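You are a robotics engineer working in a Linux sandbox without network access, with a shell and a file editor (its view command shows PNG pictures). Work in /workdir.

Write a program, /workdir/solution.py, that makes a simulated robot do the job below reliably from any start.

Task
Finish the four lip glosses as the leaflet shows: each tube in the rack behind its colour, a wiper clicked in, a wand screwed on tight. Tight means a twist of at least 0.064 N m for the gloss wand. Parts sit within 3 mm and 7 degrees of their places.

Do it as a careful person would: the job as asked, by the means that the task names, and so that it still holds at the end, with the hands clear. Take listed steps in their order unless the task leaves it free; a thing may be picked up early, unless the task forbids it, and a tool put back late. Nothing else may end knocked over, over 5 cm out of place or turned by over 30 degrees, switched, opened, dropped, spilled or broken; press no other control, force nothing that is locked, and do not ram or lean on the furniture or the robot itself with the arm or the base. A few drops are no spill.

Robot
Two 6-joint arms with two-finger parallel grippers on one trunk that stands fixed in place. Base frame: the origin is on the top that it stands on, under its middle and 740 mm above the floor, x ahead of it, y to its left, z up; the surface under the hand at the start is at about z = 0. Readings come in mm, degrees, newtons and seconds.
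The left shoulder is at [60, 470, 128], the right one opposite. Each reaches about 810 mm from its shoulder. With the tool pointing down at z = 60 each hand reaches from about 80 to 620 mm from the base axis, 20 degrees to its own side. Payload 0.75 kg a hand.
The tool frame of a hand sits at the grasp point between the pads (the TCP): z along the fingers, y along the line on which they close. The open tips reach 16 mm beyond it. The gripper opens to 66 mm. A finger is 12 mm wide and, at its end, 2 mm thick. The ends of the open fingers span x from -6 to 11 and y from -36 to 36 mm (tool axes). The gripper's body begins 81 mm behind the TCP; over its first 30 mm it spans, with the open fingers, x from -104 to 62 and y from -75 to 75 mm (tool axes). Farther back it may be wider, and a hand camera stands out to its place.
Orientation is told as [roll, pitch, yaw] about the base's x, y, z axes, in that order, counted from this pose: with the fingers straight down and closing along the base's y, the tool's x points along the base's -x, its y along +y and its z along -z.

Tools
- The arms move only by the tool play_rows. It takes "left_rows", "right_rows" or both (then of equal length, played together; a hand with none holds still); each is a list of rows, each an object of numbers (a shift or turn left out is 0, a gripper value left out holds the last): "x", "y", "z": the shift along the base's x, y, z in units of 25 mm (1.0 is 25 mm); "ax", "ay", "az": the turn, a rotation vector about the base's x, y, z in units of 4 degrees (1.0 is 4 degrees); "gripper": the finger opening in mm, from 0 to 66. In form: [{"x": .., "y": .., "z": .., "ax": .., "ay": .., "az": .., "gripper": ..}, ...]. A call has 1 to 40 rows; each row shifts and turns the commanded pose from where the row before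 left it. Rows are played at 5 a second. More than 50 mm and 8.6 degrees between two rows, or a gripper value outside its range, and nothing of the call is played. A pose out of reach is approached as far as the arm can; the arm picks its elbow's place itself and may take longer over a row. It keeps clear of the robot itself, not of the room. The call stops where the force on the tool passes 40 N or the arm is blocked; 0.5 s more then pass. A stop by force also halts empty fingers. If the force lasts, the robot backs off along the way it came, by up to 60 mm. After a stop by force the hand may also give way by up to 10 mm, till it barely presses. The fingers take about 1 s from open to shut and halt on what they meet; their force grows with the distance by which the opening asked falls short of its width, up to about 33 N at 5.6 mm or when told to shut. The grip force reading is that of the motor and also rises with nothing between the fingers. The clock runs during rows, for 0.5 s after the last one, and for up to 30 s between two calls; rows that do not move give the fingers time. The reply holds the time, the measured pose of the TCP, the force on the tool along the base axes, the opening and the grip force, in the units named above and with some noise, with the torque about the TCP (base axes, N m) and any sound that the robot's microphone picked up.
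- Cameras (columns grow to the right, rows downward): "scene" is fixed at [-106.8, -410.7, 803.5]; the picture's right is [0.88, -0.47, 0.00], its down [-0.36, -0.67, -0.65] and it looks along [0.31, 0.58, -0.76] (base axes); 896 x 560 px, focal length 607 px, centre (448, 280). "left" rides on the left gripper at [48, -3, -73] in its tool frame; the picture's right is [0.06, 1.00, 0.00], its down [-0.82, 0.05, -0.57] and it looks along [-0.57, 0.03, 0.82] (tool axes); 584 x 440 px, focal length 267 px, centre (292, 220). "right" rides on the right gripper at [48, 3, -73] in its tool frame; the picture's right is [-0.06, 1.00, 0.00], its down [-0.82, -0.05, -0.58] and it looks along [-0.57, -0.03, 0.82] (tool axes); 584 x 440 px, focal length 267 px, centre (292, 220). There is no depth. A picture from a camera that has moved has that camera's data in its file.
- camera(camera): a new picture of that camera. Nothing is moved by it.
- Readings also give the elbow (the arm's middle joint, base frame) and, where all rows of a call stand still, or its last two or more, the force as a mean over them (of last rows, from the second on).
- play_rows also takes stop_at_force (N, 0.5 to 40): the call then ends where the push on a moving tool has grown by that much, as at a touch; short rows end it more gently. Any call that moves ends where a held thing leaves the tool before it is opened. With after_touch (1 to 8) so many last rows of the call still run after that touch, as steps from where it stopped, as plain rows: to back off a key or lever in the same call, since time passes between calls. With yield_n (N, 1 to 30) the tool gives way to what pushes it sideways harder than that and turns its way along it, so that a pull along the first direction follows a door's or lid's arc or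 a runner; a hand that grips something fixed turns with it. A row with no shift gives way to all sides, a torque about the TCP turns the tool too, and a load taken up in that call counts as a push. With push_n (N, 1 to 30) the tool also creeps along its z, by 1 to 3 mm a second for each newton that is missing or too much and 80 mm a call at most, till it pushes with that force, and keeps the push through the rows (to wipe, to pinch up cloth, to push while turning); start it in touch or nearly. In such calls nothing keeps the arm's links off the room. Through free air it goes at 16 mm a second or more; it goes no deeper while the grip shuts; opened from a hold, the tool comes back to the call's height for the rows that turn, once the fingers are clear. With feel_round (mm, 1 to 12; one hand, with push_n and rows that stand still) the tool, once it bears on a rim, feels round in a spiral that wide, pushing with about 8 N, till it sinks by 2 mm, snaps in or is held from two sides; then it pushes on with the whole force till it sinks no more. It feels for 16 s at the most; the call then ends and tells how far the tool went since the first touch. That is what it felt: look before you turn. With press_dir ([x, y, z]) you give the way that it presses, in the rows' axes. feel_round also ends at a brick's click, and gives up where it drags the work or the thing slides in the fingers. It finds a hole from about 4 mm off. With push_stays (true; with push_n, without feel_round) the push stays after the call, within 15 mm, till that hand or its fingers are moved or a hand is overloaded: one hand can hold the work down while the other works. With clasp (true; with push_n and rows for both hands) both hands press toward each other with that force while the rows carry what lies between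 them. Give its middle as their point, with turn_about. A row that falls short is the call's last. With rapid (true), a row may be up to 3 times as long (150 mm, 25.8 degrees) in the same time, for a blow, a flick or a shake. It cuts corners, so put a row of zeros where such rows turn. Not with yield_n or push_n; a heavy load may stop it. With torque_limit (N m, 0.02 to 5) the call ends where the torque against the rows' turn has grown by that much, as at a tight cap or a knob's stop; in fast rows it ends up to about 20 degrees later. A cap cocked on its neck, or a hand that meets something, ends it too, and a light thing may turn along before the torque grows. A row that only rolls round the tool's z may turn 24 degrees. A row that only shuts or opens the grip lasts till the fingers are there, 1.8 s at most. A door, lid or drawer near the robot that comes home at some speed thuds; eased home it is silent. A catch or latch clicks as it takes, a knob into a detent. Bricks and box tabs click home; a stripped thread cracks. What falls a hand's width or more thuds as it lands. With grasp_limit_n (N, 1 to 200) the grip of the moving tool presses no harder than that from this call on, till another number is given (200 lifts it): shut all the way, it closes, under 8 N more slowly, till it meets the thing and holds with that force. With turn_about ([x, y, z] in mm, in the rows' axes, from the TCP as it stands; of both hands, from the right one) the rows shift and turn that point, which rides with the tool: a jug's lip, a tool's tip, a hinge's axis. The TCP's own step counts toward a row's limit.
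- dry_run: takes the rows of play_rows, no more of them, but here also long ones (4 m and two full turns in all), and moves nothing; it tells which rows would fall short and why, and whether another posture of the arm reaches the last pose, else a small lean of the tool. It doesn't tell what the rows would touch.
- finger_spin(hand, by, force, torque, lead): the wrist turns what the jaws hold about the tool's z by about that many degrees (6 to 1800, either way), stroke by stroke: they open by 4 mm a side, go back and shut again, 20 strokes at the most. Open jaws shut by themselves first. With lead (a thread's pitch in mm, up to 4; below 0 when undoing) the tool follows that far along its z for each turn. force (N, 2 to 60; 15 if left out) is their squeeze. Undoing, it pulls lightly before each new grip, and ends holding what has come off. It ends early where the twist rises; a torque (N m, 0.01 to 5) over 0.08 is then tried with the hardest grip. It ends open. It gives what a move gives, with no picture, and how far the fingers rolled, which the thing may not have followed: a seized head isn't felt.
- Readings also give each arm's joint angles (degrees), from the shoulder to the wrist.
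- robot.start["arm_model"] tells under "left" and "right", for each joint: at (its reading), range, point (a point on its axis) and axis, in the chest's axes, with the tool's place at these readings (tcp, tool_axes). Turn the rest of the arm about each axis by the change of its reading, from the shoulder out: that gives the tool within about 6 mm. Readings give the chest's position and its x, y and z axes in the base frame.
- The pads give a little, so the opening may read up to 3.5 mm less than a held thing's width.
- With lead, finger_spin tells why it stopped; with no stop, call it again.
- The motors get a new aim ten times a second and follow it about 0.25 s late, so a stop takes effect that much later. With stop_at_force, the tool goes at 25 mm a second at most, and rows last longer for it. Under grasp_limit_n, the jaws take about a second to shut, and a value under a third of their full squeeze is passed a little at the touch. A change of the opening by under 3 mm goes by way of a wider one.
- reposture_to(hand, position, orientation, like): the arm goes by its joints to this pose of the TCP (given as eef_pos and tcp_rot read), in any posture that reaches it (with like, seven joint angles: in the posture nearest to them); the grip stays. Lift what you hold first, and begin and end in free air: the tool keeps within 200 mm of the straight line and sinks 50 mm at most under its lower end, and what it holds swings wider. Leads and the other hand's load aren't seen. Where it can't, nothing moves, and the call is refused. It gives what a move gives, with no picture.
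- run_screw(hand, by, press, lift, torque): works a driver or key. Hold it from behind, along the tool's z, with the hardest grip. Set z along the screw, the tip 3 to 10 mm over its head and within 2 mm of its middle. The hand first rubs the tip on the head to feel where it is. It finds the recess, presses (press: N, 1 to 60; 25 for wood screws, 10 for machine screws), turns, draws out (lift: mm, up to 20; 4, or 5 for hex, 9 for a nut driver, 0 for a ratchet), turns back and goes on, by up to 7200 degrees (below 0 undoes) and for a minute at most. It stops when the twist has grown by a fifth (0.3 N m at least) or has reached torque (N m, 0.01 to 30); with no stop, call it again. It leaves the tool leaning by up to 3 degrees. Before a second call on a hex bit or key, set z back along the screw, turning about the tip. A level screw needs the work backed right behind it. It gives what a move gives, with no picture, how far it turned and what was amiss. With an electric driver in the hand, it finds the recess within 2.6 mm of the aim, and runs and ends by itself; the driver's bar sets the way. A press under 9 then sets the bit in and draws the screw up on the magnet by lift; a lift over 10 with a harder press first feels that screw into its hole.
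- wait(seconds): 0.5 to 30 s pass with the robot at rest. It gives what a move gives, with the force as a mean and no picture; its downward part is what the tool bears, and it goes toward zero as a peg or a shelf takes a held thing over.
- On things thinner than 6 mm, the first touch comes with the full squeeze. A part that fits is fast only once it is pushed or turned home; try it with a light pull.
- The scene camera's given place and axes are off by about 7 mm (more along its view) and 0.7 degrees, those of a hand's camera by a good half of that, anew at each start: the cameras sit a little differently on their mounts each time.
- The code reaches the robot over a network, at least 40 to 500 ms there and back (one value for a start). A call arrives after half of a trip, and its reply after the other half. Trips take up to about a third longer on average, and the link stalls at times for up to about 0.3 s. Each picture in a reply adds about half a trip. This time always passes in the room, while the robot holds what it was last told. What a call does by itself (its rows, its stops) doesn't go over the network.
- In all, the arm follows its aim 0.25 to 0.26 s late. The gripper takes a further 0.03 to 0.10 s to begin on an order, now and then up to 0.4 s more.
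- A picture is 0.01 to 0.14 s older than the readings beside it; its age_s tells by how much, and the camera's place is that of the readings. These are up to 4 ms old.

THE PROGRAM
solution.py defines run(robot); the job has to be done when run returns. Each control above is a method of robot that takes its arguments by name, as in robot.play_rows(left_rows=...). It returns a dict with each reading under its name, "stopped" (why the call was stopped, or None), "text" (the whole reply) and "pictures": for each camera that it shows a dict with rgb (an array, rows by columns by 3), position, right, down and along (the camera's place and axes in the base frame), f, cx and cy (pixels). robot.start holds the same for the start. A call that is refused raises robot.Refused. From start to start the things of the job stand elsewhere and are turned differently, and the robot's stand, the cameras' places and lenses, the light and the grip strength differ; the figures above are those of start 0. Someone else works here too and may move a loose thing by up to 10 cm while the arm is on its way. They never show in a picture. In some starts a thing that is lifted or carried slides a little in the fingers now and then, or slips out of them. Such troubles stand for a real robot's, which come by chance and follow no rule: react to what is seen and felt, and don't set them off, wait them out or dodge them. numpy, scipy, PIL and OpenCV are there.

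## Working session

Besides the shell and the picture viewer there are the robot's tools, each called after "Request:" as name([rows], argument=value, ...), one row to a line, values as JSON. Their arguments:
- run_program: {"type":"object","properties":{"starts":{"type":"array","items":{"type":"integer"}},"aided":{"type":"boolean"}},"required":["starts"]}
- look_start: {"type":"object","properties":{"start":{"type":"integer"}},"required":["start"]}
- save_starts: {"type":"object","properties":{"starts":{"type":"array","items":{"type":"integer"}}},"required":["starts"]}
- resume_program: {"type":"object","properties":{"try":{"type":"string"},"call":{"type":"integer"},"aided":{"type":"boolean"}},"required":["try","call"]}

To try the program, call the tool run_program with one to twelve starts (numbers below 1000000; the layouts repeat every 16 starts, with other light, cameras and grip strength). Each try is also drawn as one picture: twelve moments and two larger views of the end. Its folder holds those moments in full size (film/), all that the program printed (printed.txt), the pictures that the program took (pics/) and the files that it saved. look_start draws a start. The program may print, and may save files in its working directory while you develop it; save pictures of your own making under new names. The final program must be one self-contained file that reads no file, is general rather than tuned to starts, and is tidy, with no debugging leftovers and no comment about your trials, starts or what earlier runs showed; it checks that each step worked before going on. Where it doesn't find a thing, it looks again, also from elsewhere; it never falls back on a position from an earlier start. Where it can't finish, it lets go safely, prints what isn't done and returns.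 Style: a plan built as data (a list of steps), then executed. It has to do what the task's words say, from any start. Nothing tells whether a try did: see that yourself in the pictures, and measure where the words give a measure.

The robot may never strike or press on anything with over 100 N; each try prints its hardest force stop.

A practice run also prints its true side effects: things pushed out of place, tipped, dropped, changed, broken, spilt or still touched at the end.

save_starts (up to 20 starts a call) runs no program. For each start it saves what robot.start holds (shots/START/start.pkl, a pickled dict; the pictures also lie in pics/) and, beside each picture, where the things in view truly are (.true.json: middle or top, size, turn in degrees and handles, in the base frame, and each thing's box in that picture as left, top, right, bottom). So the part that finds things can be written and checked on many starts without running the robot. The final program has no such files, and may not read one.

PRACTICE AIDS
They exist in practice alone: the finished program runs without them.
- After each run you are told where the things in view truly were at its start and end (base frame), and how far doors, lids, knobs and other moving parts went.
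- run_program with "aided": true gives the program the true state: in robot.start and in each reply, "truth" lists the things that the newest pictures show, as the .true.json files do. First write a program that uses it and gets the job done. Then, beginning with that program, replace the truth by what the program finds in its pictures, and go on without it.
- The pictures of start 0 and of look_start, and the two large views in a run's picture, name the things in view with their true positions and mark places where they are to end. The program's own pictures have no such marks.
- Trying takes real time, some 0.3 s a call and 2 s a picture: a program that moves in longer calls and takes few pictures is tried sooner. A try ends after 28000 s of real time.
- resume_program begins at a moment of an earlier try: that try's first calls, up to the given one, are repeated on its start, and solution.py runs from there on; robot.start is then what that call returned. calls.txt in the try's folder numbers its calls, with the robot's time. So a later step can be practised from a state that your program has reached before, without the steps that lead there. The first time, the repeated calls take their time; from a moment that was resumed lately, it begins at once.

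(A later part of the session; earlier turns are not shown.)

```bash
cd /workdir; cat src/10_base.py src/20_arm.py src/30_view.py
```

```text
"""Assemble four lip glosses: tubes into the rack, wipers into the tubes, wands screwed on.

Lengths are in mm, angles in degrees, places in the robot's base frame.
"""
import collections
import copy
import itertools
import operator

import cv2
import numpy as np
from scipy.spatial.transform import Rotation

UP = np.array([0.0, 0.0, 1.0])
FINGERS_DOWN = np.diag([-1.0, 1.0, -1.0])
by_cost, by_score = operator.itemgetter(0), operator.itemgetter(-1)


class Trouble(Exception):
    """A step did not work out; the text tells what was seen or felt."""


# ---------------------------------------------------------------- geometry

def turn(vector):
    return Rotation.from_rotvec(np.array(vector, float), degrees=True).as_matrix()


def turn_of(matrix):
    return Rotation.from_matrix(matrix).as_rotvec(degrees=True)


def about_z(angle):
    return turn([0, 0, angle])


def norm(vector):
    return np.linalg.norm(vector, axis=-1)


def unit(vector):
    return vector / (norm(vector)[..., None] + 1e-12)


def heading(vector):
    return np.degrees(np.arctan2(vector[1], vector[0]))


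def wrap(angle, period=360.0):
    return (angle + period / 2) % period - period / 2


def angle_between(a, b):
    return np.degrees(np.arccos(np.clip(unit(a) @ unit(b), -1, 1)))


def at_height(point, z):
    return np.array([point[0], point[1], z], float)


def hand_axes(facing, lean=0.0):
    """Tool axes with the camera looking toward `facing` and the fingers leaning that way."""
    return about_z(facing) @ turn([0, -lean, 0]) @ FINGERS_DOWN


class Pose:
    """A place and a set of axes."""

    def __init__(self, place, axes=None):
        self.place = np.array(place, float)
        self.axes = np.eye(3) if axes is None else np.array(axes, float)

    def __matmul__(self, other):
        return Pose(self.outer(other.place), self.axes @ other.axes)

    @property
    def axis(self):
        return self.axes[:, 2]

    def inverse(self):
        return Pose(-self.place @ self.axes, self.axes.T)

    def outer(self, points):
        return np.asarray(points, float) @ self.axes.T + self.place

    def inner(self, points):
        return (np.asarray(points, float) - self.place) @ self.axes

    def shifted(self, shift):
        return Pose(self.place + shift, self.axes)

    def spun(self, angle):
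        return Pose(self.place, self.axes @ about_z(angle))

    def nudged(self, change):
        return Pose(self.place + change[:3], turn(change[3:]) @ self.axes)

    def change_to(self, other):
        return np.r_[other.place - self.place, turn_of(other.axes @ self.axes.T)]


def stack(poses):
    """Many poses as one, for the kinematics."""
    return Pose([pose.place for pose in poses], [pose.axes for pose in poses])


def ring(radius, *heights):
    angles = np.linspace(0, 2 * np.pi, 32, endpoint=False)
    return np.array([[radius * np.cos(a), radius * np.sin(a), z] for z in heights for a in angles])


def box(xs, ys, zs):
    return np.array(list(itertools.product(xs, ys, zs)), float)


def block(xs, ys, zs, rounded=False):
    """A box, or the upright cylinder within it: the pose of its middle, its half sizes, and which it is."""
    spans = np.array([xs, ys, zs], float)
    return Pose(spans.mean(1)), np.ptp(spans, axis=1) / 2, rounded


def rod(radius, zs, x=0.0, y=0.0):
    return block((x - radius, x + radius), (y - radius, y + radius), zs, True)


def placed(blocks, pose):
    return [(pose @ middle, half, rounded) for middle, half, rounded in blocks]


class Solids:
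    """Blocks that stand in the way of a hand or of a line of sight."""

    def __init__(self, blocks):
        poses, halves, rounded = zip(*blocks)
        self.halves, self.rounded = np.array(halves, np.float32).T, np.array(rounded)
        self.axes = np.array([pose.axes for pose in poses], np.float32).transpose(1, 2, 0).reshape(3, -1)
        self.origins = np.array([pose.inverse().place for pose in poses], np.float32).T

    def inner(self, points):
        flat = np.asarray(points, np.float32).reshape(-1, 3) @ self.axes
        return flat.reshape(np.shape(points)[:-1] + self.origins.shape) + self.origins

    def distance(self, points):
        """From each point to the nearest block; below zero inside one."""
        spans = np.abs(self.inner(points))
        spans[..., 0, self.rounded] = np.hypot(spans[..., 0, self.rounded], spans[..., 1, self.rounded])
        spans[..., 1, self.rounded] = 0
        beyond = spans - self.halves
        return (np.sqrt((np.maximum(beyond, 0) ** 2).sum(-2)) + np.minimum(beyond.max(-2), 0)).min(-1)

    def hide(self, eye, points):
        """Whether a block lies between the eye and each point, by more than a graze."""
        start = self.inner(eye)
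        way = self.inner(points + 3 * unit(eye - points)) - start + 1e-4
        first, second = (-self.halves - start) / way, (self.halves - start) / way
        enters, leaves = np.minimum(first, second).max(-2), np.maximum(first, second).min(-2)
        return ((enters < leaves) & (enters < 1) & (leaves > 0)).any(-1)
# ---------------------------------------------------------------- arms

JOINTS = [0, 1, 3, 4, 5, 6]
LINKS = np.array([[0, 0, 0], [59.5, 0, 300], [0, 0, 200], [0, 0, 100], [0, 0, 104.8], [0, 0, 95]])
LAG = np.array([0.26, 0.48, 0.38, 0.12, 0.05, 0.18])      # by which a joint trails its command
MOUNTS = {"left": Pose([48, -2.87, -73], turn([-28.11, -26.48, 83.59])),
          "right": Pose([48, 2.87, -73], turn([-26.86, -28.55, 90.17]))}
OFFSET, SAG, BASE, LENS = slice(0, 6), slice(6, 8), slice(8, 10), slice(10, 16)
SPREAD = np.array([3, 3, 3, 3, 3, 3, 0.25, 0.25, 0.5, 0.5, 4, 4, 4, 0.4, 0.4, 0.4])
OPEN = 66.0
STRETCHED = 24.0      # the least bend of the elbow at which the arm is used


def eased(steps):
    """Shares of a way, in at least so many steps, that start and end gently."""
    t = np.linspace(0, 1, int(np.nan_to_num(steps) * 1.3) + 3)[1:]
    return (t + t * t * (3 - 2 * t)) / 2


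class Chain:
    """The kinematics of one arm: waist, shoulder, elbow, and a wrist whose three axes meet in a point."""

    def __init__(self, model, chest):
        self.shoulder = np.array(model["point"][1]) + chest
        self.limits = np.array(model["range"])[JOINTS] + [4, -4]
        self.limits[3:5] = [-150, 150], [15, self.limits[4, 1]]      # well clear of a flip of the wrist
        self.sense = np.sign(model["axis"][0][2])
        self.axes = np.array([[0, 0, self.sense], [0, 1, 0]])[[0, 1, 1, 0, 1, 0]]
        self.cross = np.cross(np.eye(3), self.axes[:, None])

    def forward(self, q):
        """Tool place, tool axes, joint points and joint axes, for one posture or a stack of them."""
        angles = np.radians(q)[..., None, None]
        turns = np.eye(3) + np.sin(angles) * self.cross + (1 - np.cos(angles)) * (self.cross @ self.cross)
        frame = np.broadcast_to(np.eye(3), turns.shape[:-3] + (3, 3))
        place, points, axes = self.shoulder + frame @ np.zeros(3), [], []
        for j in range(6):
            points.append(place)
            axes.append(frame @ self.axes[j])
            frame = frame @ turns[..., j, :, :]
            place = place + frame @ LINKS[j]
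        return place, frame, np.stack(points, -2), np.stack(axes, -2)

    def pose(self, q):
        return Pose(*self.forward(q)[:2])

    def inverse(self, place, axes):
        """The elbow-up joint angles for a tool pose or a stack of them; not numbers where it is too far."""
        reach = place - axes @ LINKS[4:].sum(0) - self.shoulder
        upper, fore = norm(LINKS[1]), norm(LINKS[2] + LINKS[3])
        crank, waist = np.arctan2(LINKS[1, 0], LINKS[1, 2]), np.arctan2(reach[..., 1], reach[..., 0])
        cosine = (norm(reach) ** 2 - upper ** 2 - fore ** 2) / (2 * upper * fore)
        bend = np.arccos(np.where(np.abs(cosine) < 1, cosine, np.nan))
        rise = np.arctan2(norm(reach[..., :2]), reach[..., 2]) - np.arctan2(np.sin(bend), upper / fore + cosine)
        forearm = Rotation.from_euler("ZY", np.stack([waist, np.nan_to_num(rise + bend)], -1)).as_matrix()
        rest = np.swapaxes(forearm, -1, -2) @ axes
        twist, roll = np.arctan2(rest[..., 1, 2], rest[..., 0, 2]), np.arctan2(rest[..., 2, 1], -rest[..., 2, 0])
        angles = [waist, rise - crank, bend + crank, twist, np.arccos(np.clip(rest[..., 2, 2], -1, 1)), roll]
        return np.degrees(np.stack(angles, -1)) * self.axes.sum(1)

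    def allows(self, q):
        return np.all((q > self.limits[:, 0]) & (q < self.limits[:, 1]), -1) & (q[..., 2] > STRETCHED)

    def aim(self, q):
        """The pose to command for a posture: the soft joints hang below their command under the arm's weight."""
        place, _, points, axes = self.forward(q)
        elbow, wrist, tool = ((axes * np.cross(point - points, UP)).sum(1) for point in (points[2], points[4], place))
        droop = np.array([0, 1.02 * elbow[1] + 0.58 * wrist[1], 0.77 * wrist[2], 0.9 * tool[3], 0.9 * tool[4], 0])
        return self.pose(q + droop / 400)

    def jacobian(self, q, point):
        """How a point that rides on the tool shifts and turns with each joint."""
        place, frame, points, axes = self.forward(q)
        shifts = np.radians(np.cross(axes, place + frame @ np.array(point, float) - points))
        return np.vstack([shifts.T, axes.T])


class Arm:
    """One arm: where it truly is, given its readings and the calibration, and how to move it."""

    def __init__(self, robot, name):
        self.robot, self.name = robot, name
        self.side = 1 if name == "left" else -1
        self.chain = Chain(robot.start["arm_model"][name], np.array(robot.start["chest position"]).round())
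        self.shoulder = self.chain.shoulder
        self.errors = np.zeros(len(SPREAD))
        self.lead = np.zeros(6)
        self.mat_colours = []
        self.snaps = 0
        self.load = None      # the part in the fingers, with its pose in the tool's axes
        self.read(robot.start)
        self.picture_bias = self.tool_in(robot.start["pictures"][name]).place - self.reading.place

    def read(self, reply):
        angles = Rotation.from_euler("xyz", reply[self.name + "_tcp_rot"], degrees=True)
        self.reading = Pose(reply[self.name + "_eef_pos"], angles.as_matrix() @ FINGERS_DOWN)
        self.q = self.chain.inverse(self.reading.place, self.reading.axes)
        self.width = reply[self.name + "_width"]

    def hear(self, reply):
        self.snaps += "snap" in str(reply.get("heard"))
        return reply

    def tool_in(self, picture):
        axes = Rotation.from_matrix(np.array([picture["right"], picture["down"], picture["along"]]).T)
        return Pose(picture["position"], axes.as_matrix()) @ MOUNTS[self.name].inverse()

    def look(self):
        picture = self.hear(self.robot.camera(camera=self.name))["pictures"][self.name]
        tool = self.tool_in(picture)
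        return View(self, self.chain.inverse(tool.place - self.picture_bias, tool.axes), picture)

    def joint_errors(self, q, errors):
        """What the joints truly have beyond their readings: fixed offsets and a sag under weight."""
        points = self.chain.forward(q)[2]
        outward = unit((points[..., 4, :] - points[..., 1, :]) * [1, 1, 0])[..., None, :]
        levers = ((points[..., 5:6, :] - points[..., 1:3, :]) * outward).sum(-1) / 400
        sag = np.zeros(np.shape(q))
        sag[..., 1:3] = errors[SAG] * levers
        return errors[OFFSET] + sag

    def tool_at(self, q, errors):
        place, axes = self.chain.forward(q + self.joint_errors(q, errors))[:2]
        return place + np.r_[errors[BASE], 0], axes

    def mount(self, errors=None):
        return MOUNTS[self.name].nudged((self.errors if errors is None else errors)[LENS])

    def pose(self, q=None):
        return Pose(*self.tool_at(self.q if q is None else q, self.errors))

    def joints_for(self, goal):
        """The readings at which the tool is truly at the goal, or at each of a stack of goals."""
        q = self.chain.inverse(goal.place - np.r_[self.errors[BASE], 0], goal.axes)
        return q - self.joint_errors(q - self.errors[OFFSET], self.errors)

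    def call(self, rows, **options):
        reply = self.hear(self.robot.play_rows(**{self.name + "_rows": rows}, **options))
        self.read(reply)
        return reply["stopped"]

    def play(self, path, width=None, touching=False, **options):
        """Lead the joints along a path of readings, each commanded ahead by its lag. Tells why it stopped.

        What a move falls short by is made up in the next one, unless the tool may be touching something.
        """
        if not np.isfinite(path).all():
            raise Trouble(f"the {self.name} arm does not reach that far")
        start, last, lead = self.q, self.q, self.lead
        command, rows = self.chain.aim(start + lead), []
        for q in path:
            lead = np.where(np.abs(q - last) > 0.02, np.sign(q - last) * LAG, np.clip(lead, -0.6 * LAG, 0.6 * LAG))
            target = self.chain.aim(q + lead)
            change = command.change_to(target)
            pieces = int(max(norm(change[:3]) / 48, norm(change[3:]) / 8.4)) + 1
            row = dict(zip(("x", "y", "z", "ax", "ay", "az"), (change / [25, 25, 25, 4, 4, 4] / pieces).tolist()))
            if width is not None:
                row["gripper"] = float(width)
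            rows += [row] * pieces
            command, last = target, q
        rows.append({"x": 0.0})
        for i in range(0, len(rows), 40):
            stopped = self.call(rows[i:i + 40], **options)
            if stopped:
                self.lead = np.zeros(6)
                return stopped
        moved = ((self.q - start) * np.sign(lead) > 0.3) & (np.abs(lead) == LAG)
        trailing = last + lead - self.q
        self.lead = trailing if touching else np.where(moved, lead, np.clip(trailing, -LAG, LAG))
        return None

    def follow(self, path, width=None, touching=False):
        stopped = self.play(path, width, touching)
        if stopped:
            raise Trouble(f"the {self.name} arm was stopped: {stopped}")

    def line(self, q, goal, step=30.0):
        """A path that takes the tool straight from a posture to the goal."""
        start = self.pose(q)
        change = start.change_to(goal)
        shares = eased(max(norm(change[:3]) / step, norm(change[3:]) / 6))
        return np.array([self.joints_for(start.nudged(share * change)) for share in shares])

    def sweep(self, q, end):
        """A path on which all joints turn evenly from one posture to another."""
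        apart = self.pose(q).change_to(self.pose(end))
        return q + np.outer(eased(max(norm(apart[:3]) / 40, np.abs(end - q).max() / 7)), end - q)

    def go(self, goal, step=30.0, width=None):
        self.follow(self.line(self.q, goal, step), width)

    def miss(self, goal, point):
        pose = self.pose()
        return np.r_[goal.outer(point) - pose.outer(point), pose.change_to(goal)[3:]]

    def settle(self, goal, point, across=0.7, height=1.0, angle=1.5, tries=8):
        """Work a point of the tool onto its goal, by the readings."""
        tolerance = np.array([across, height, angle])
        for _ in range(tries):
            step, miss = self.joints_for(goal) - self.q, self.miss(goal, point)
            if np.all([norm(miss[:2]), abs(miss[2]), norm(miss[3:])] < tolerance):
                break
            if norm(miss[:3]) < 2.5 and norm(miss[3:]) < angle:
                step = self.trim(miss, point, np.repeat(tolerance, [2, 1, 3]))
            self.follow(self.q + np.outer(eased(norm(miss[:3]) / 8), step))

    def trim(self, miss, point, tolerance):
        """The joint step for a last small miss: few joints, and none turned back without need."""
        jacobian = self.chain.jacobian(self.q + self.errors[OFFSET], point) / tolerance[:, None]
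        wanted, best = miss / tolerance, (np.inf, None)
        for used in list(itertools.product((False, True), repeat=6))[1:]:
            used, step = np.array(used), np.zeros(6)
            step[used] = np.linalg.lstsq(jacobian[:, used], wanted, rcond=None)[0]
            scatter = (0.03 + 0.06 * np.abs(np.sign(step) * LAG - self.lead)) * used
            cost = norm(jacobian @ step - wanted) ** 2 + ((jacobian * scatter) ** 2).sum()
            if cost < best[0]:
                best = (cost, step)
        return best[1]

    def grip(self, width, squeeze=200):
        self.call([{"gripper": float(width)}, {"x": 0.0}], grasp_limit_n=squeeze)
        return self.width
# ---------------------------------------------------------------- pictures

MAT = np.array([116, 130, 116], np.float32)      # pictures are balanced to give the mat this colour


def light(rgb):
    return rgb[..., 1]


def dark(rgb):
    return -rgb[..., 1]


def green(rgb):
    return rgb[..., 1] - (rgb[..., 0] + rgb[..., 2]) / 2


def not_green(rgb):
    return -green(rgb)


def copper(rgb):
    return rgb[..., 0] - rgb[..., 2] + np.maximum(rgb[..., 1] - 200, 0)


def vivid(rgb):
    return np.maximum(rgb[..., 0], rgb[..., 2]) - rgb[..., 1]


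def any_colour(rgb):
    """Every change of colour counts as an edge."""
    return rgb


def share(channel, rgb):
    """A colour channel as a share of the brightness, so that shade does not change it."""
    return channel(rgb) / (rgb.max(-1) + 15)


def finger(width, side, back):
    """Corners of a finger in tool axes, from its tip to `back` mm behind it."""
    tip = np.array([[8.3, -0.17, 16.07], [-1.38, -0.17, 16.07], [8.3, 1.91, 16.07], [-1.38, 1.91, 16.07]])
    taper = np.array([[0.202, 0.1, -1], [-0.359, 0.1, -1], [0.202, 0.434, -1], [-0.359, 0.434, -1]])
    return (np.vstack([tip, tip + back * taper]) + [0, width / 2, 0]) * [1, side, 1]


class View:
    """A picture of a hand's camera, with the joint readings at which it was taken."""

    def __init__(self, arm, q, picture):
        self.arm, self.q, self.width = arm, q, arm.width
        self.focal, self.middle = picture["f"], np.array([picture["cx"], picture["cy"]]) - 0.5
        rgb = picture["rgb"].astype(np.float32)
        few = rgb[::4, ::4].reshape(-1, 3)
        mat = few[(share(green, few) > 0.035) & (light(few) > 60)]
        if len(mat) > 500:
            arm.mat_colours.append(np.median(mat, 0))
        glare = np.clip((rgb.min(-1, keepdims=True) - 215) / 40, 0, 1)
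        self.rgb = rgb * (MAT / np.median(arm.mat_colours or [MAT], 0)).astype(np.float32) * (1 - glare) + 255 * glare
        self.errors = None
        self.aim()

    def aim(self):
        """Bring the camera's pose, and what the fingers hide, up to date with the calibration."""
        if self.errors is self.arm.errors:
            return
        self.errors, self.tool = self.arm.errors, self.arm.pose(self.q)
        self.camera = self.tool @ self.arm.mount()
        self.hidden = np.zeros(self.rgb.shape[:2], np.uint8)
        for side in (1, -1):
            knuckle = box((-45, 19), side * (self.width / 2 + np.array([8, 90])), (-30, -45))
            for solid in (finger(self.width, side, 66), knuckle):
                self.hidden |= self.silhouette(self.tool.outer(solid))
        self.hidden = cv2.dilate(self.hidden, np.ones((7, 7)))

    def pixels(self, points):
        seen = self.camera.inner(points)
        return seen[..., :2] / np.maximum(seen[..., 2:], 5) * self.focal + self.middle

    def rays(self, pixels):
        slopes = (np.asarray(pixels, float) - self.middle) / self.focal
        return unit(np.concatenate([slopes, np.ones_like(slopes[..., :1])], -1) @ self.camera.axes.T)

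    def hit(self, pixels, z):
        """Where the rays through these pixels meet the level z."""
        rays = self.rays(pixels)
        return self.camera.place + rays * (z - self.camera.place[2]) / np.minimum(rays[..., 2:], -0.05)

    def sample(self, pixels, image=None):
        image = self.rgb if image is None else image
        grid = np.reshape(pixels, (-1, np.shape(pixels)[-2], 2)).astype(np.float32)
        values = cv2.remap(image, grid, None, cv2.INTER_LINEAR, borderMode=cv2.BORDER_REPLICATE)
        return values.reshape(np.shape(pixels)[:-1] + image.shape[2:])

    def shows(self, pixels, margin=3, fingers=True):
        inside = np.all((pixels > margin) & (pixels < np.array(self.rgb.shape[1::-1]) - 1 - margin), -1)
        return inside & (self.sample(pixels, self.hidden) == 0) if fingers else inside

    def silhouette(self, points):
        hull = cv2.convexHull(np.clip(self.pixels(points) * 16, -1e5, 1e5).round().astype(np.int32))
        return cv2.fillConvexPoly(np.zeros(self.rgb.shape[:2], np.uint8), hull, 1, shift=4)

    def outline(self, points):
        """Points round the outline of a convex solid, and the outward directions there in the picture."""
        pixels = self.pixels(points)
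        first = cv2.convexHull(pixels.astype(np.float32), returnPoints=False)[:, 0]
        second = np.roll(first, -1)
        sides = pixels[second] - pixels[first]
        ends = np.r_[0, np.cumsum(norm(sides))]
        marks = np.linspace(0, ends[-1], int(np.clip(ends[-1] / 2.5, 16, 120)), endpoint=False)
        side, part = np.divmod(np.interp(marks, ends, np.arange(len(ends))), 1)
        side = side.astype(int) % len(first)
        along = points[first][side] + part[:, None] * (points[second] - points[first])[side]
        return along, unit(sides[side]) @ [[0, -1], [1, 0]]

    def edges(self, pixels, normals, channel, reach):
        """Seek, along each normal, the step by which the channel falls outward. Gives offsets and sizes."""
        offsets = np.arange(-reach - 1.5, reach + 1.6, 0.5)
        lines = pixels[:, None] + normals[:, None] * offsets[:, None]
        beside = (normals @ [[0, 0.8], [-0.8, 0]])[:, None]
        profile = channel(self.sample(lines - beside) + self.sample(lines) + self.sample(lines + beside)) / 3
        fall = profile[:, :-2] - profile[:, 2:]
        fall = cv2.GaussianBlur(fall, (5, 1), 1.0)
        if fall.ndim == 3:
            fall = norm(fall) / 2
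        before, here, after = fall[:, :-2], fall[:, 1:-1], fall[:, 2:]
        peaks = here * (here >= before) * (here >= after) * np.exp(-(offsets[2:-2] / (1.2 * reach)) ** 2)
        best = np.arange(len(pixels)), peaks.argmax(1)
        bend = np.minimum(before - 2 * here + after, -1e-6)[best]
        offset = offsets[2:-2][best[1]] + 0.25 * np.clip((before - after)[best] / bend, -2, 2)
        return offset, np.where(peaks[best] > 0, here[best], 0)

    def trace(self, shape, pose, reach, screens=None, fingers=True):
        """Match a shape's outlines with edges: its points, their edges' pixels, normals and strengths, a count."""
        pieces = []
        for solid, channel in shape:
            thick = np.ptp(solid[:, 2]) > 0
            if thick or unit(self.camera.place - pose.place) @ pose.axis > 0.2:
                points, normals = self.outline(pose.outer(solid))
                pieces.append((points, self.pixels(points), normals, channel, thick))
        found, count = [np.zeros((0, 8))], 0
        for points, pixels, normals, channel, thick in pieces:
            shown = self.shows(pixels, fingers=fingers)
            if screens:
                shown &= ~screens.hide(self.camera.place, points)
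            for _, rim, outward, _, covers in pieces:
                if thick and covers and rim is not pixels:
                    shown &= ((pixels[:, None] - rim) * outward).sum(-1).max(1) > 1
            offset, size = self.edges(pixels, normals, channel, reach)
            good = shown & (size > 1.5)
            found.append(np.c_[pose.inner(points), pixels + normals * offset[:, None], normals, size][good])
            count += shown.sum()
        found = np.vstack(found)
        return found[:, :3], found[:, 3:5], found[:, 5:7], np.minimum(found[:, 7] / 7, 1), count


def fit(views, shape, guess, spread, reaches=(6, 4, 2.5, 2), screens=None, fingers=True):
    """Fit a shape's pose to pictures. `spread` tells how far it may shift and turn in its own axes.

    Gives the pose and the share of the outline that lies on edges.
    """
    spread, change, pose = np.array(spread, float), np.zeros(6), guess
    for reach in reaches:
        traces = [view.trace(shape, pose, reach, screens, fingers) for view in views]
        strengths = np.concatenate([trace[3] for trace in traces])
        for _ in range(3):
            misses, slopes = [], []
            for view, (points, pixels, normals, _, _) in zip(views, traces):
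                seen = view.camera.inner(pose.outer(points))
                across = (normals * seen[:, :2]).sum(1) / seen[:, 2]
                push = np.c_[normals, -across] * view.focal / seen[:, 2:] @ view.camera.axes.T @ guess.axes
                lever = points @ pose.axes.T @ guess.axes
                slopes.append(np.c_[push, np.radians(np.cross(lever, push))] * spread)
                misses.append(((pixels - view.middle) * normals).sum(1) - across * view.focal)
            misses, slopes = np.concatenate(misses), np.vstack(slopes)
            weighted = slopes.T * strengths / (1 + (misses * 3 / reach) ** 2)
            change += np.linalg.solve(weighted @ slopes + np.eye(6), weighted @ misses - change)
            pose = guess @ Pose((change * spread)[:3], turn((change * spread)[3:]))
    return pose, strengths @ np.exp(-misses ** 2 / 1.5) / max(sum(trace[4] for trace in traces), 12)
```

```bash
cd /workdir; cat src/40_calibration.py src/45_things.py src/50_find.py
```

```text
# ---------------------------------------------------------------- calibration

class Calibration:
    """Learns each arm's joint offsets and camera mount from what the cameras see of things at rest.

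    A sighting ties points of a body to pixels. A body keeps one placement (x, y, turn) for as long
    as nothing touches it and the sightings agree; the fingertips are points of the tool itself.
    """

    def __init__(self, arms):
        self.arms = arms
        self.postures = {arm: [] for arm in arms}
        self.rows = {arm: np.zeros((0, 10)) for arm in arms}
        self.placements = np.zeros((0, 3))
        self.resting = {}
        self.cost = 0.0

    def record(self, view, placement, points, pixels, normals, sigma):
        self.postures[view.arm].append(view.q)
        labels = np.tile([len(self.postures[view.arm]) - 1, placement, view.focal / sigma], (len(points), 1))
        rows = np.c_[labels, points, (pixels - view.middle) / view.focal, normals]
        self.rows[view.arm] = np.vstack([self.rows[view.arm], rows])

    def see_fingers(self, views):
        """Sight the fingers' straight edges in the mean of some pictures: they tell how the camera sits."""
        view = copy.copy(views[-1])
        view.rgb = np.mean([each.rgb for each in views], 0)
        shape = [(finger(view.width, side, 22), dark) for side in (1, -1)]
        points, normals = map(np.vstack, zip(*(view.outline(view.tool.outer(solid)) for solid, _ in shape)))
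        shifts = box(*[np.arange(-14, 14.1, 1.5)] * 2, np.arange(-18, 18.1, 3)) @ view.tool.axes.T
        pixels = view.pixels(points + shifts[:, None])
        inside, outside = (np.minimum(light(view.sample(pixels + step * normals)), 90) for step in (-3, 3))
        guess = view.tool.shifted(shifts[(outside - inside).sum(1).argmax()])
        pose, score = fit([view], shape, guess, [6, 6, 6, 0.4, 0.4, 0.4], (6, 4, 3, 2), fingers=False)
        points, pixels, normals, _, _ = view.trace(shape, pose, 2, fingers=False)
        good = (points[:, 2] > -5) & (norm(view.pixels(pose.outer(points)) - pixels) < 0.8)
        if score < 0.55:
            raise Trouble(f"the {view.arm.name} camera does not show its fingers clearly")
        self.record(view, -1, points[good], pixels[good], normals[good], 0.6)
        self.solve()

    def see(self, view, body, pose, points, pixels, sigma=0.3):
        """Sight points of a body. It gets a new placement unless they agree with the one it has."""
        points, pixels = np.repeat(points, 2, 0), np.repeat(pixels, 2, 0)
        normals = np.tile(np.eye(2), (len(points) // 2, 1))
        before = [arm.errors for arm in self.arms], self.placements, self.rows[view.arm], self.cost
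        if body in self.resting:
            self.record(view, self.resting[body], points, pixels, normals, sigma)
            if self.solve() < before[3] + 20 + 2.5 * len(points):
                return self.pose_of(body)
            errors, self.placements, self.rows[view.arm], _ = before
            for arm, old in zip(self.arms, errors):
                arm.errors = old
        self.record(view, self.place(body, pose), points, pixels, normals, sigma)
        self.solve()
        return self.pose_of(body)

    def see_outline(self, views, thing, screens):
        """Sight a thing's outline in all pictures that show it well."""
        placement = self.place(thing.kind, thing.pose)
        for view in views:
            view.aim()
            pose, score = fit([view], thing.kind.shape, thing.pose, [4, 4, 3, 0.7, 0.7, 1], (8, 5, 3, 2), screens)
            points, pixels, normals, _, count = view.trace(thing.kind.shape, pose, 2, screens)
            good = np.flatnonzero(norm(view.pixels(pose.outer(points)) - pixels) < 1)[::2]
            if score > 0.6 and count > 30 and norm(view.camera.place - pose.place) < 520:
                self.record(view, placement, points[good], pixels[good], normals[good], 1.0)
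        self.solve()

    def place(self, body, pose):
        self.resting[body] = len(self.placements)
        self.placements = np.vstack([self.placements, [*pose.place[:2], heading(pose.axes[:, 0])]])
        return self.resting[body]

    def pose_of(self, body):
        x, y, angle = self.placements[self.resting[body]]
        return Pose([x, y, 0], about_z(angle))

    def touched(self):
        self.resting = {}

    def misses(self, arm, errors, placements):
        rows = self.rows[arm]
        posture, placement = rows[:, :2].astype(int).T
        weight, points, slopes, normals = rows[:, 2], rows[:, 3:6], rows[:, 6:8], rows[:, 8:]
        x, y, angle = np.vstack([placements, np.zeros(3)])[placement].T
        flat = (points[:, 0] + 1j * points[:, 1]) * np.exp(1j * np.radians(angle))
        place, axes = arm.tool_at(np.array(self.postures[arm]), errors)
        outer = np.c_[flat.real + x, flat.imag + y, points[:, 2]] - place[posture]
        seen = arm.mount(errors).inner(np.where(placement[:, None] < 0, points, (outer[:, None] @ axes[posture])[:, 0]))
        return ((seen[:, :2] / seen[:, 2:] - slopes) * normals).sum(1) * weight

    def solve(self):
        """Gauss-Newton over both arms' errors and all placements. Gives the cost that is left."""
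        count = len(SPREAD)
        first = count * len(self.arms)
        for _ in range(10):
            prior = np.r_[np.tile(SPREAD, len(self.arms)) ** -2.0, np.full(self.placements.size, 1e-6)]
            offsets = np.r_[np.concatenate([arm.errors for arm in self.arms]), np.zeros(self.placements.size)]
            matrix, pull, self.cost = np.diag(prior), -prior * offsets, prior @ offsets ** 2
            for i, arm in enumerate(self.arms):
                if not len(self.rows[arm]):
                    continue
                misses = self.misses(arm, arm.errors, self.placements)
                slopes = np.zeros((len(misses), len(prior)))
                for j, step in enumerate(np.eye(count) * 1e-3):
                    slopes[:, i * count + j] = (self.misses(arm, arm.errors + step, self.placements) - misses) * 1e3
                placement = self.rows[arm][:, 1].astype(int)
                resting = np.flatnonzero(placement >= 0)
                for j, step in enumerate(np.eye(3) * 1e-3):
                    slope = (self.misses(arm, arm.errors, self.placements + step) - misses) * 1e3
                    slopes[resting, first + 3 * placement[resting] + j] = slope[resting]
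                softness = np.sqrt(1 + misses ** 2 / 4)
                matrix, pull = matrix + slopes.T / softness @ slopes, pull - slopes.T / softness @ misses
                self.cost += 8 * (softness - 1).sum()
            step = np.linalg.solve(matrix, pull)
            for i, arm in enumerate(self.arms):
                arm.errors = arm.errors + step[i * count:(i + 1) * count]
            self.placements = self.placements + step[first:].reshape(-1, 3)
            if step @ pull < 0.05:
                break
        return self.cost
# ---------------------------------------------------------------- the things of the job

COLOURS = {"pink": (1, 0.6, 0.8), "orange": (1, 0.58, 0.32), "red": (1, 0.24, 0.3), "purple": (0.8, 0.38, 1)}
TUBE_HUES = {"pink": -19, "orange": 12, "red": -1, "purple": -77}
WORK_RADIUS = 580.0
RACK_TOP = 27.0
RACK_BODY = (-103.7, 103.7), (-30.75, 30.75), (0, RACK_TOP)
DOTS = box((-78, -26, 26, 78), (-18.2,), (RACK_TOP,))
DOT = ring(7.8, 0)
POCKETS = DOTS + [0, 27, 0]
NESTS, PEGS, HOLES = (box((-81, -27, 27, 81), (y,), (z,)) for y, z in ((45, 64), (-55, 27), (-20, 91)))
TRAY_FLOOR = block((-120, 120), (-120, 120), (0, 5))
TRAY_SHAPE = [(box((-120, 120), (-120, 120), (0, 7)), not_green)]


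class Kind:
    """What a kind of thing looks like and what room it takes. A part's origin is the middle of its top."""

    def __init__(self, name, shape, blocks, **facts):
        self.name, self.shape, self.blocks = name, shape, blocks
        self.__dict__.update(facts)


class Thing:
    def __init__(self, kind, pose, colour=None):
        self.kind, self.pose, self.colour = kind, pose, colour
        self.stray = False      # not simply in a slot of its tray
        self.fast = False       # clicked in or screwed tight

    def blocks(self):
        return placed(self.kind.blocks, self.pose)

    def heart(self):
        return self.pose.outer([0, 0, -self.kind.heart])

    def tip(self):
        return self.pose.outer([0, 0, -self.kind.length])

    def landmarks(self):
        """Points that a good picture of a part shows."""
        return self.pose.outer(ring(self.kind.width / 3, *np.linspace(0, -0.5 * self.kind.length, 3))[::8])

    def balls(self):
        """Balls (x, y, z, radius) that stand for a part's bulk."""
        balls = []
        for middle, half, _ in self.blocks():
            radius = min(half)
            sides = [np.linspace(-spare, spare, int(2 * spare / max(radius, 3)) + 2) for spare in half - radius]
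            points = np.unique(box(*sides), axis=0)
            points = points[norm(points[:, :2]) < half[0] - radius + 0.5]
            balls.append(np.c_[middle.outer(points), np.full(len(points), radius)])
        return np.vstack(balls)


RACK = Kind("rack", [(solid, any_colour) for solid in [*DOTS[:, None] + DOT, box(*RACK_BODY)]], [block(*RACK_BODY)])
TUBE_TRAY = Kind("tube tray", TRAY_SHAPE,
                 [TRAY_FLOOR, block((-104, 104), (28, 62), (0, 11.7)), block((-100, 100), (-62, -48), (0, 14.7))]
                 + [rod(2.5, (14, 22), x, y) for x, y, _ in PEGS])
WAND_TRAY = Kind("wand tray", TRAY_SHAPE,
                 [TRAY_FLOOR, block((-108, 108), (-37, -3), (50, 55))]
                 + [block((x - 2, x + 2), (-37, -3), (0, 50)) for x in (-106, 106)])
LEAFLET = Kind("leaflet", [], placed([block((-5, 60), (-215, 215), (0, 295))], Pose([0, 0, 0], turn([0, 24, 0]))))

# heart: depth of the piece that stands out in pictures; core: points that show its colour;
# sure: share of its outline that a true match shows; lying: its tilt and its top's height when on its side;
# depths: where the pads can take it; pad: which point of them does; squeeze: in N; spins: the grasps round its axis;
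# top: its height in the rack; entry: the depths by which it is let into its seat; capture: how far off it goes in.
TUBE = Kind("tube",
            [(ring(8, 0), light), (ring(5.35, 0), dark), (box((-8.3, 8.3), (-8.3, 8.3), (-17.5, -55)), vivid)],
            [block((-11, 11), (-11, 11), (-59, -12)), rod(8, (-12, 0))],
            length=59, width=22, heart=36, core=ring(3, -24, -32, -40, -48)[::8], sure=0.4, lying=(90, 11),
            depths=(23, 40), pad=(3, 0, 11), squeeze=200, spins=range(0, 360, 90),
            top=64, entry=(4, 11, 18, 23), capture=1.4)
WIPER = Kind("wiper",
             [(ring(7.47, 0, -3), any_colour), (np.vstack([ring(5.65, -3, -9.5), ring(4.3, -12)]), any_colour),
              (ring(5.5, 0), dark)],
             [rod(7.4, (-3, 0)), rod(5, (-12, -3))],
             length=12, width=14.8, heart=2, core=ring(3, -2, -5, -8)[::4], sure=0.55, lying=(76, 8),
             depths=(1.5, 7), pad=(3.5, 0, 13.2), squeeze=18, spins=range(0, 360, 15),
             top=68.5, entry=(3, 5.5, 8), capture=1.7)
WAND = Kind("wand",
            [(ring(11.3, -1.3, -36), any_colour), (ring(1.8, -37, -78), any_colour)],
            [rod(11.3, (-36, 0)), rod(2, (-78, -36))],
            length=78, width=22.6, heart=18, core=ring(3, -6, -14, -22, -30)[::8], sure=0.55, lying=(90, 11.3),
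            depths=(19, 30), pad=(3, 0, 11), squeeze=200, spins=range(0, 360, 15),
            top=96, entry=(5, 14, 30, 44, 51), capture=2.6)
SLOTS = {TUBE: (TUBE_TRAY, NESTS), WIPER: (TUBE_TRAY, PEGS), WAND: (WAND_TRAY, HOLES)}
# ---------------------------------------------------------------- finding things

CELL = 4.0
GRID = box(np.arange(20, 620, CELL), np.arange(-600, 600, CELL), (0,)).reshape(150, 300, 3)


def dot_colour(view, middle):
    """The name of the colour that a picture shows round a point, or None."""
    rgb = np.median(view.sample(view.pixels(middle + DOT / 2)), 0)
    gaps = norm(np.array(list(COLOURS.values())) - rgb / (rgb.max() + 1e-6))
    return list(COLOURS)[gaps.argmin()] if gaps.min() < 0.3 else None


def find_dots(view):
    """The coloured dots that a picture shows on the level of the rack's top: colour and pixel of each."""
    mask = share(vivid, cv2.GaussianBlur(view.rgb, (0, 0), 0.8)) > 0.22
    dots = []
    for contour in cv2.findContours(mask.astype(np.uint8), cv2.RETR_LIST, cv2.CHAIN_APPROX_NONE)[0]:
        pixels = contour[:, 0].astype(float)
        points = view.hit(pixels, RACK_TOP)
        radii = norm(points - points.mean(0))
        if len(pixels) < 14 or not 5.5 < radii.mean() < 11 or radii.std() > 0.16 * radii.mean():
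            continue
        if norm(points.mean(0)) > WORK_RADIUS or view.shows(pixels, 1).mean() < 0.85:
            continue
        pose, score = fit([view], [(DOT, any_colour)], Pose(points.mean(0)), [2, 2, 15, 0, 0, 0], (3, 2))
        if score > 0.55 and dot_colour(view, pose.place):
            dots.append((dot_colour(view, pose.place), view.pixels(pose.place)))
    return dots


def lay_flat(model, points):
    """The pose on the table that takes the model's points to these, and the worst gap that is left."""
    a, b = ((each - each.mean(0))[:, :2] @ [1, 1j] for each in (model, points))
    axes = about_z(np.degrees(np.angle(np.vdot(a, b))))
    pose = Pose(at_height(points.mean(0) - axes @ model.mean(0), 0), axes)
    return pose, norm(pose.outer(model) - points).max()


def find_rack(view, order=None):
    """The rack's pose, its colours in order, and the dots that it was found by. None if it is not seen.

    Until the order is known, all four dots must show, and the pockets' side is told by the rack's body.
    """
    dots = find_dots(view)
    for count in (4, 3, 2) if order else (4,):
        best = None
        for chosen in itertools.combinations(dots, count):
            names, pixels = [name for name, _ in chosen], np.array([pixel for _, pixel in chosen])
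            if len(set(names)) < count:
                continue
            points = view.hit(pixels, RACK_TOP)
            along = np.argsort(norm(points - points[norm(points - points[0]).argmax()]))
            for colours in [order] if order else [[names[i] for i in way] for way in (along, along[::-1])]:
                model = DOTS[[colours.index(name) for name in names]]
                pose, gap = lay_flat(model, points)
                body = view.pixels(pose.outer(box(np.linspace(-100, 100, 21), (-28, 0, 26), (RACK_TOP,))))
                bare = share(green, view.sample(body))[view.shows(body)] > 0.05
                if gap < 3 + 0.07 * np.ptp(model[:, 0]) and len(bare) and bare.mean() < 0.4:
                    if best is None or bare.mean() + gap / 50 < best[0]:
                        best = bare.mean() + gap / 50, pose, colours, model, pixels
        if best:
            return best[1:]
    return None


def marks(view, kind):
    """How much each pixel looks like a thing of this kind."""
    rgb = view.rgb
    if kind is WIPER:
        rims = cv2.morphologyEx(rgb.min(-1), cv2.MORPH_TOPHAT, np.ones((9, 9)))
        return np.clip((rims - 20) / 20, 0, 2.5)
    if kind is TUBE:
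        return np.clip(share(vivid, rgb) * 12 - 2, 0, 1)
    if kind is WAND:
        return np.clip(share(copper, rgb) * 12 - 1.6, 0, 1)
    if kind is LEAFLET:
        return 1.0 * (light(rgb) > 115) * (np.abs(share(green, rgb)) < 0.045) - (share(green, rgb) > 0.06)
    return np.clip(share(not_green, rgb) / 0.06, -1, 1)


def level_maps(views, kind, levels, known=(), ground=None):
    """How much each cell of the grid looks like a thing of this kind, at each level, by all pictures.

    What the known blocks cover in a picture is left out, and so is all that lies off the ground's cells.
    """
    total, count = 0.0, 0.7
    for view in views:
        free = np.pad(1 - view.hidden[7:-7, 7:-7], 7).astype(np.float32)
        for middle, half, _ in known:
            free *= 1 - view.silhouette(middle.outer(box(*np.outer(half + 1.5, [-1, 1]))))
        if ground is not None:
            pixels = np.indices(free.shape[::-1]).T
            free *= view.sample((view.hit(pixels, 0) - GRID[0, 0])[..., 1::-1] / CELL, ground)
        image = cv2.GaussianBlur(np.dstack([marks(view, kind).astype(np.float32) * free, free]), (0, 0), 3)
        steep = unit(GRID - view.camera.place)[..., 2] < -0.5
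        seen = view.sample(np.array([view.pixels(GRID + [0, 0, z]) for z in levels]), image)
        total, count = total + steep * seen[..., 0], count + steep * seen[..., 1]
    return total / count


def find_patch(evidence, half, headings):
    """The pose of the rectangle whose rim best parts the evidence from its lack, and how well it does."""
    around = box(*[np.arange(-60, 61) * CELL] * 2, (0,)).reshape(121, 121, 3)
    best = (None, -np.inf)
    for angle in headings:
        beyond = (np.abs(around @ about_z(angle))[..., :2] - half).max(-1)
        kernel = np.clip(-beyond / CELL, -1, 1) * (np.abs(beyond) < 24)
        agreement = cv2.filter2D(evidence, -1, kernel / np.abs(kernel).sum(), borderType=cv2.BORDER_CONSTANT)
        if agreement.max() > best[1]:
            best = Pose(GRID.reshape(-1, 3)[agreement.argmax()], about_z(angle)), agreement.max()
    return best


def find_leaflet(views):
    """The leaflet's pose: the middle of its foot, with x pointing the way that it leans."""
    pose, score = find_patch(level_maps(views, LEAFLET, [2])[0], (40, 210), np.arange(-30, 31, 1.5))
    if score < 0.3:
        raise Trouble("the leaflet is not in the pictures")
    return pose @ Pose([-40, 0, 0])


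def find_trays(views):
    """The poses of the two trays, but for quarter turns."""
    evidence, poses = level_maps(views, TUBE_TRAY, [5])[0], []
    for _ in range(2):
        pose, score = find_patch(evidence, (120, 120), range(0, 90, 3))
        if score < 0.45:
            raise Trouble("a tray is not in the pictures")
        evidence[np.abs(pose.inner(GRID)).max(-1) < 120] = -0.5
        poses.append(fit(best_views(views, pose.place), TRAY_SHAPE, pose, [6, 6, 0, 0, 0, 3], (8, 5, 3))[0])
    return poses


def find_bare_spots(views):
    """Points round which the mat is bare."""
    evidence = cv2.blur(level_maps(views, TUBE_TRAY, [0])[0], (21, 21))
    return GRID[::10, ::10][evidence[::10, ::10] < -0.5]


def best_views(views, point, count=5):
    """The pictures that show a point largest."""
    showing = [view for view in views if view.shows(view.pixels(point + ring(8, 0)), 5).mean() > 0.8]
    return sorted(showing, key=lambda view: norm(view.camera.place - point))[:count]


def blobs(views, kind, known):
    """Points over the mat or a tray at which many pictures show something like this kind of part."""
    ground = cv2.medianBlur((np.abs(level_maps(views, TUBE_TRAY, [3])[0]) > 0.5).astype(np.uint8), 3)
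    ground = cv2.morphologyEx(ground, cv2.MORPH_CLOSE, np.ones((21, 21)))
    levels = np.arange(8, 98, 6) if kind is not WIPER else np.r_[7:38:5, 57:73:5]
    votes = level_maps(views, kind, levels, known, ground) * ground
    points = GRID + np.multiply.outer(levels, UP)[:, None, None]
    points, votes = points[votes > 0.2], votes[votes > 0.2]
    free = (Solids(known).distance(points) > 1) & (norm(points) < WORK_RADIUS)
    points, votes, found = points[free], votes[free], []
    while len(points) and len(found) < 6:
        gaps = norm(points - points[votes.argmax()])
        found.append(np.average(points[gaps < 16], 0, np.maximum(votes[gaps < 16] - 0.8 * votes.max(), 0)))
        points, votes = points[gaps > 24], votes[gaps > 24]
    return found


def inner_colours(views, part):
    return np.vstack([view.sample(view.pixels(part.pose.outer(part.kind.core))) for view in views])


def tint_agrees(views, part):
    """How well the colours within a part's outline suit its kind, from 0 to 1."""
    rgb = inner_colours(views, part)
    if part.kind is WIPER:
        suits = np.abs(share(green, rgb)) < 0.045
    else:
        suits = (share(vivid if part.kind is TUBE else copper, rgb) > 0.14) | (rgb.min(-1) > 190)
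    return min(1, 1.6 * suits.mean())


def tube_hue(views, tube):
    rgb = inner_colours(views, tube)
    r, g, b = np.median(rgb[share(vivid, rgb) >= np.percentile(share(vivid, rgb), 60)], 0)
    return np.degrees(np.arctan2(0.87 * (g - b), r - (g + b) / 2))


def near_guesses(pose, slack):
    return [pose.shifted(shift) for shift in box(*[(-slack, 0, slack)] * 2, (0,))]


def match(views, kind, guesses, spread, screens, reaches=(8, 5, 3, 2)):
    """Fit a part from each of some guesses. Gives the best, and how well its edges agree."""
    if not views:
        return Thing(kind, guesses[0]), 0.0
    pose, score = max((fit(views, kind.shape, guess, spread, reaches, screens) for guess in guesses), key=by_score)
    return Thing(kind, pose), score


def recognise(views, kind, guess, spread, screens, reaches):
    """Fit a part that may not be there at all: its colour has to agree as well."""
    part, score = match(views, kind, [guess], spread, screens, reaches)
    return part, score and score * tint_agrees(views, part)


def match_slot(views, kind, pose, screens):
    return recognise(best_views(views, pose.place), kind, pose, [2.5, 2.5, 1, 0, 0, 0], screens, (6, 4, 2))


def lying_axes(kind):
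    return [about_z(angle) @ turn([0, kind.lying[0], 0]) for angle in range(0, 360, 30)]


def match_stray(views, kind, heart, screens):
    """Fit a part of which only the place is known, standing or lying any way, as long as something bears it."""
    views = best_views(views, heart)
    attitudes = lying_axes(kind) + [about_z(angle) for angle in ((0, 30, 60) if kind is TUBE else (0,))]
    spread = [4, 4, 4, 12, 12, 12 if kind is TUBE else 0]

    def attempt(guess, count, reaches):
        part, score = recognise(views[:count], kind, guess, spread, screens, reaches)
        balls = part.balls()
        gaps = screens.distance(balls[:, :3]) - balls[:, 3]
        floating, sunk = gaps.min() - 3, -gaps[balls[:, 3] == balls[0, 3]].min() - 2.5
        score /= 1 + (max(floating, 0) / 8) ** 2 + (max(sunk, 0) / 5) ** 2
        return part, score * (0.85 if part.pose.axis[2] < -0.5 else 1)

    rough = [attempt(Pose(heart + kind.heart * axes[:, 2], axes), 4, (7, 4)) for axes in attitudes + [FINGERS_DOWN]]
    fine = max((attempt(part.pose, 5, (5, 3, 2)) for part, _ in sorted(rough, key=by_score)[-5:]), key=by_score)[0]
    slides = [fine.pose @ Pose(UP * kind.length * step) for step in (-0.18, -0.09, 0, 0.09, 0.18)]
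    return max((attempt(slid, 5, (5, 3, 2)) for slid in slides), key=by_score)
```

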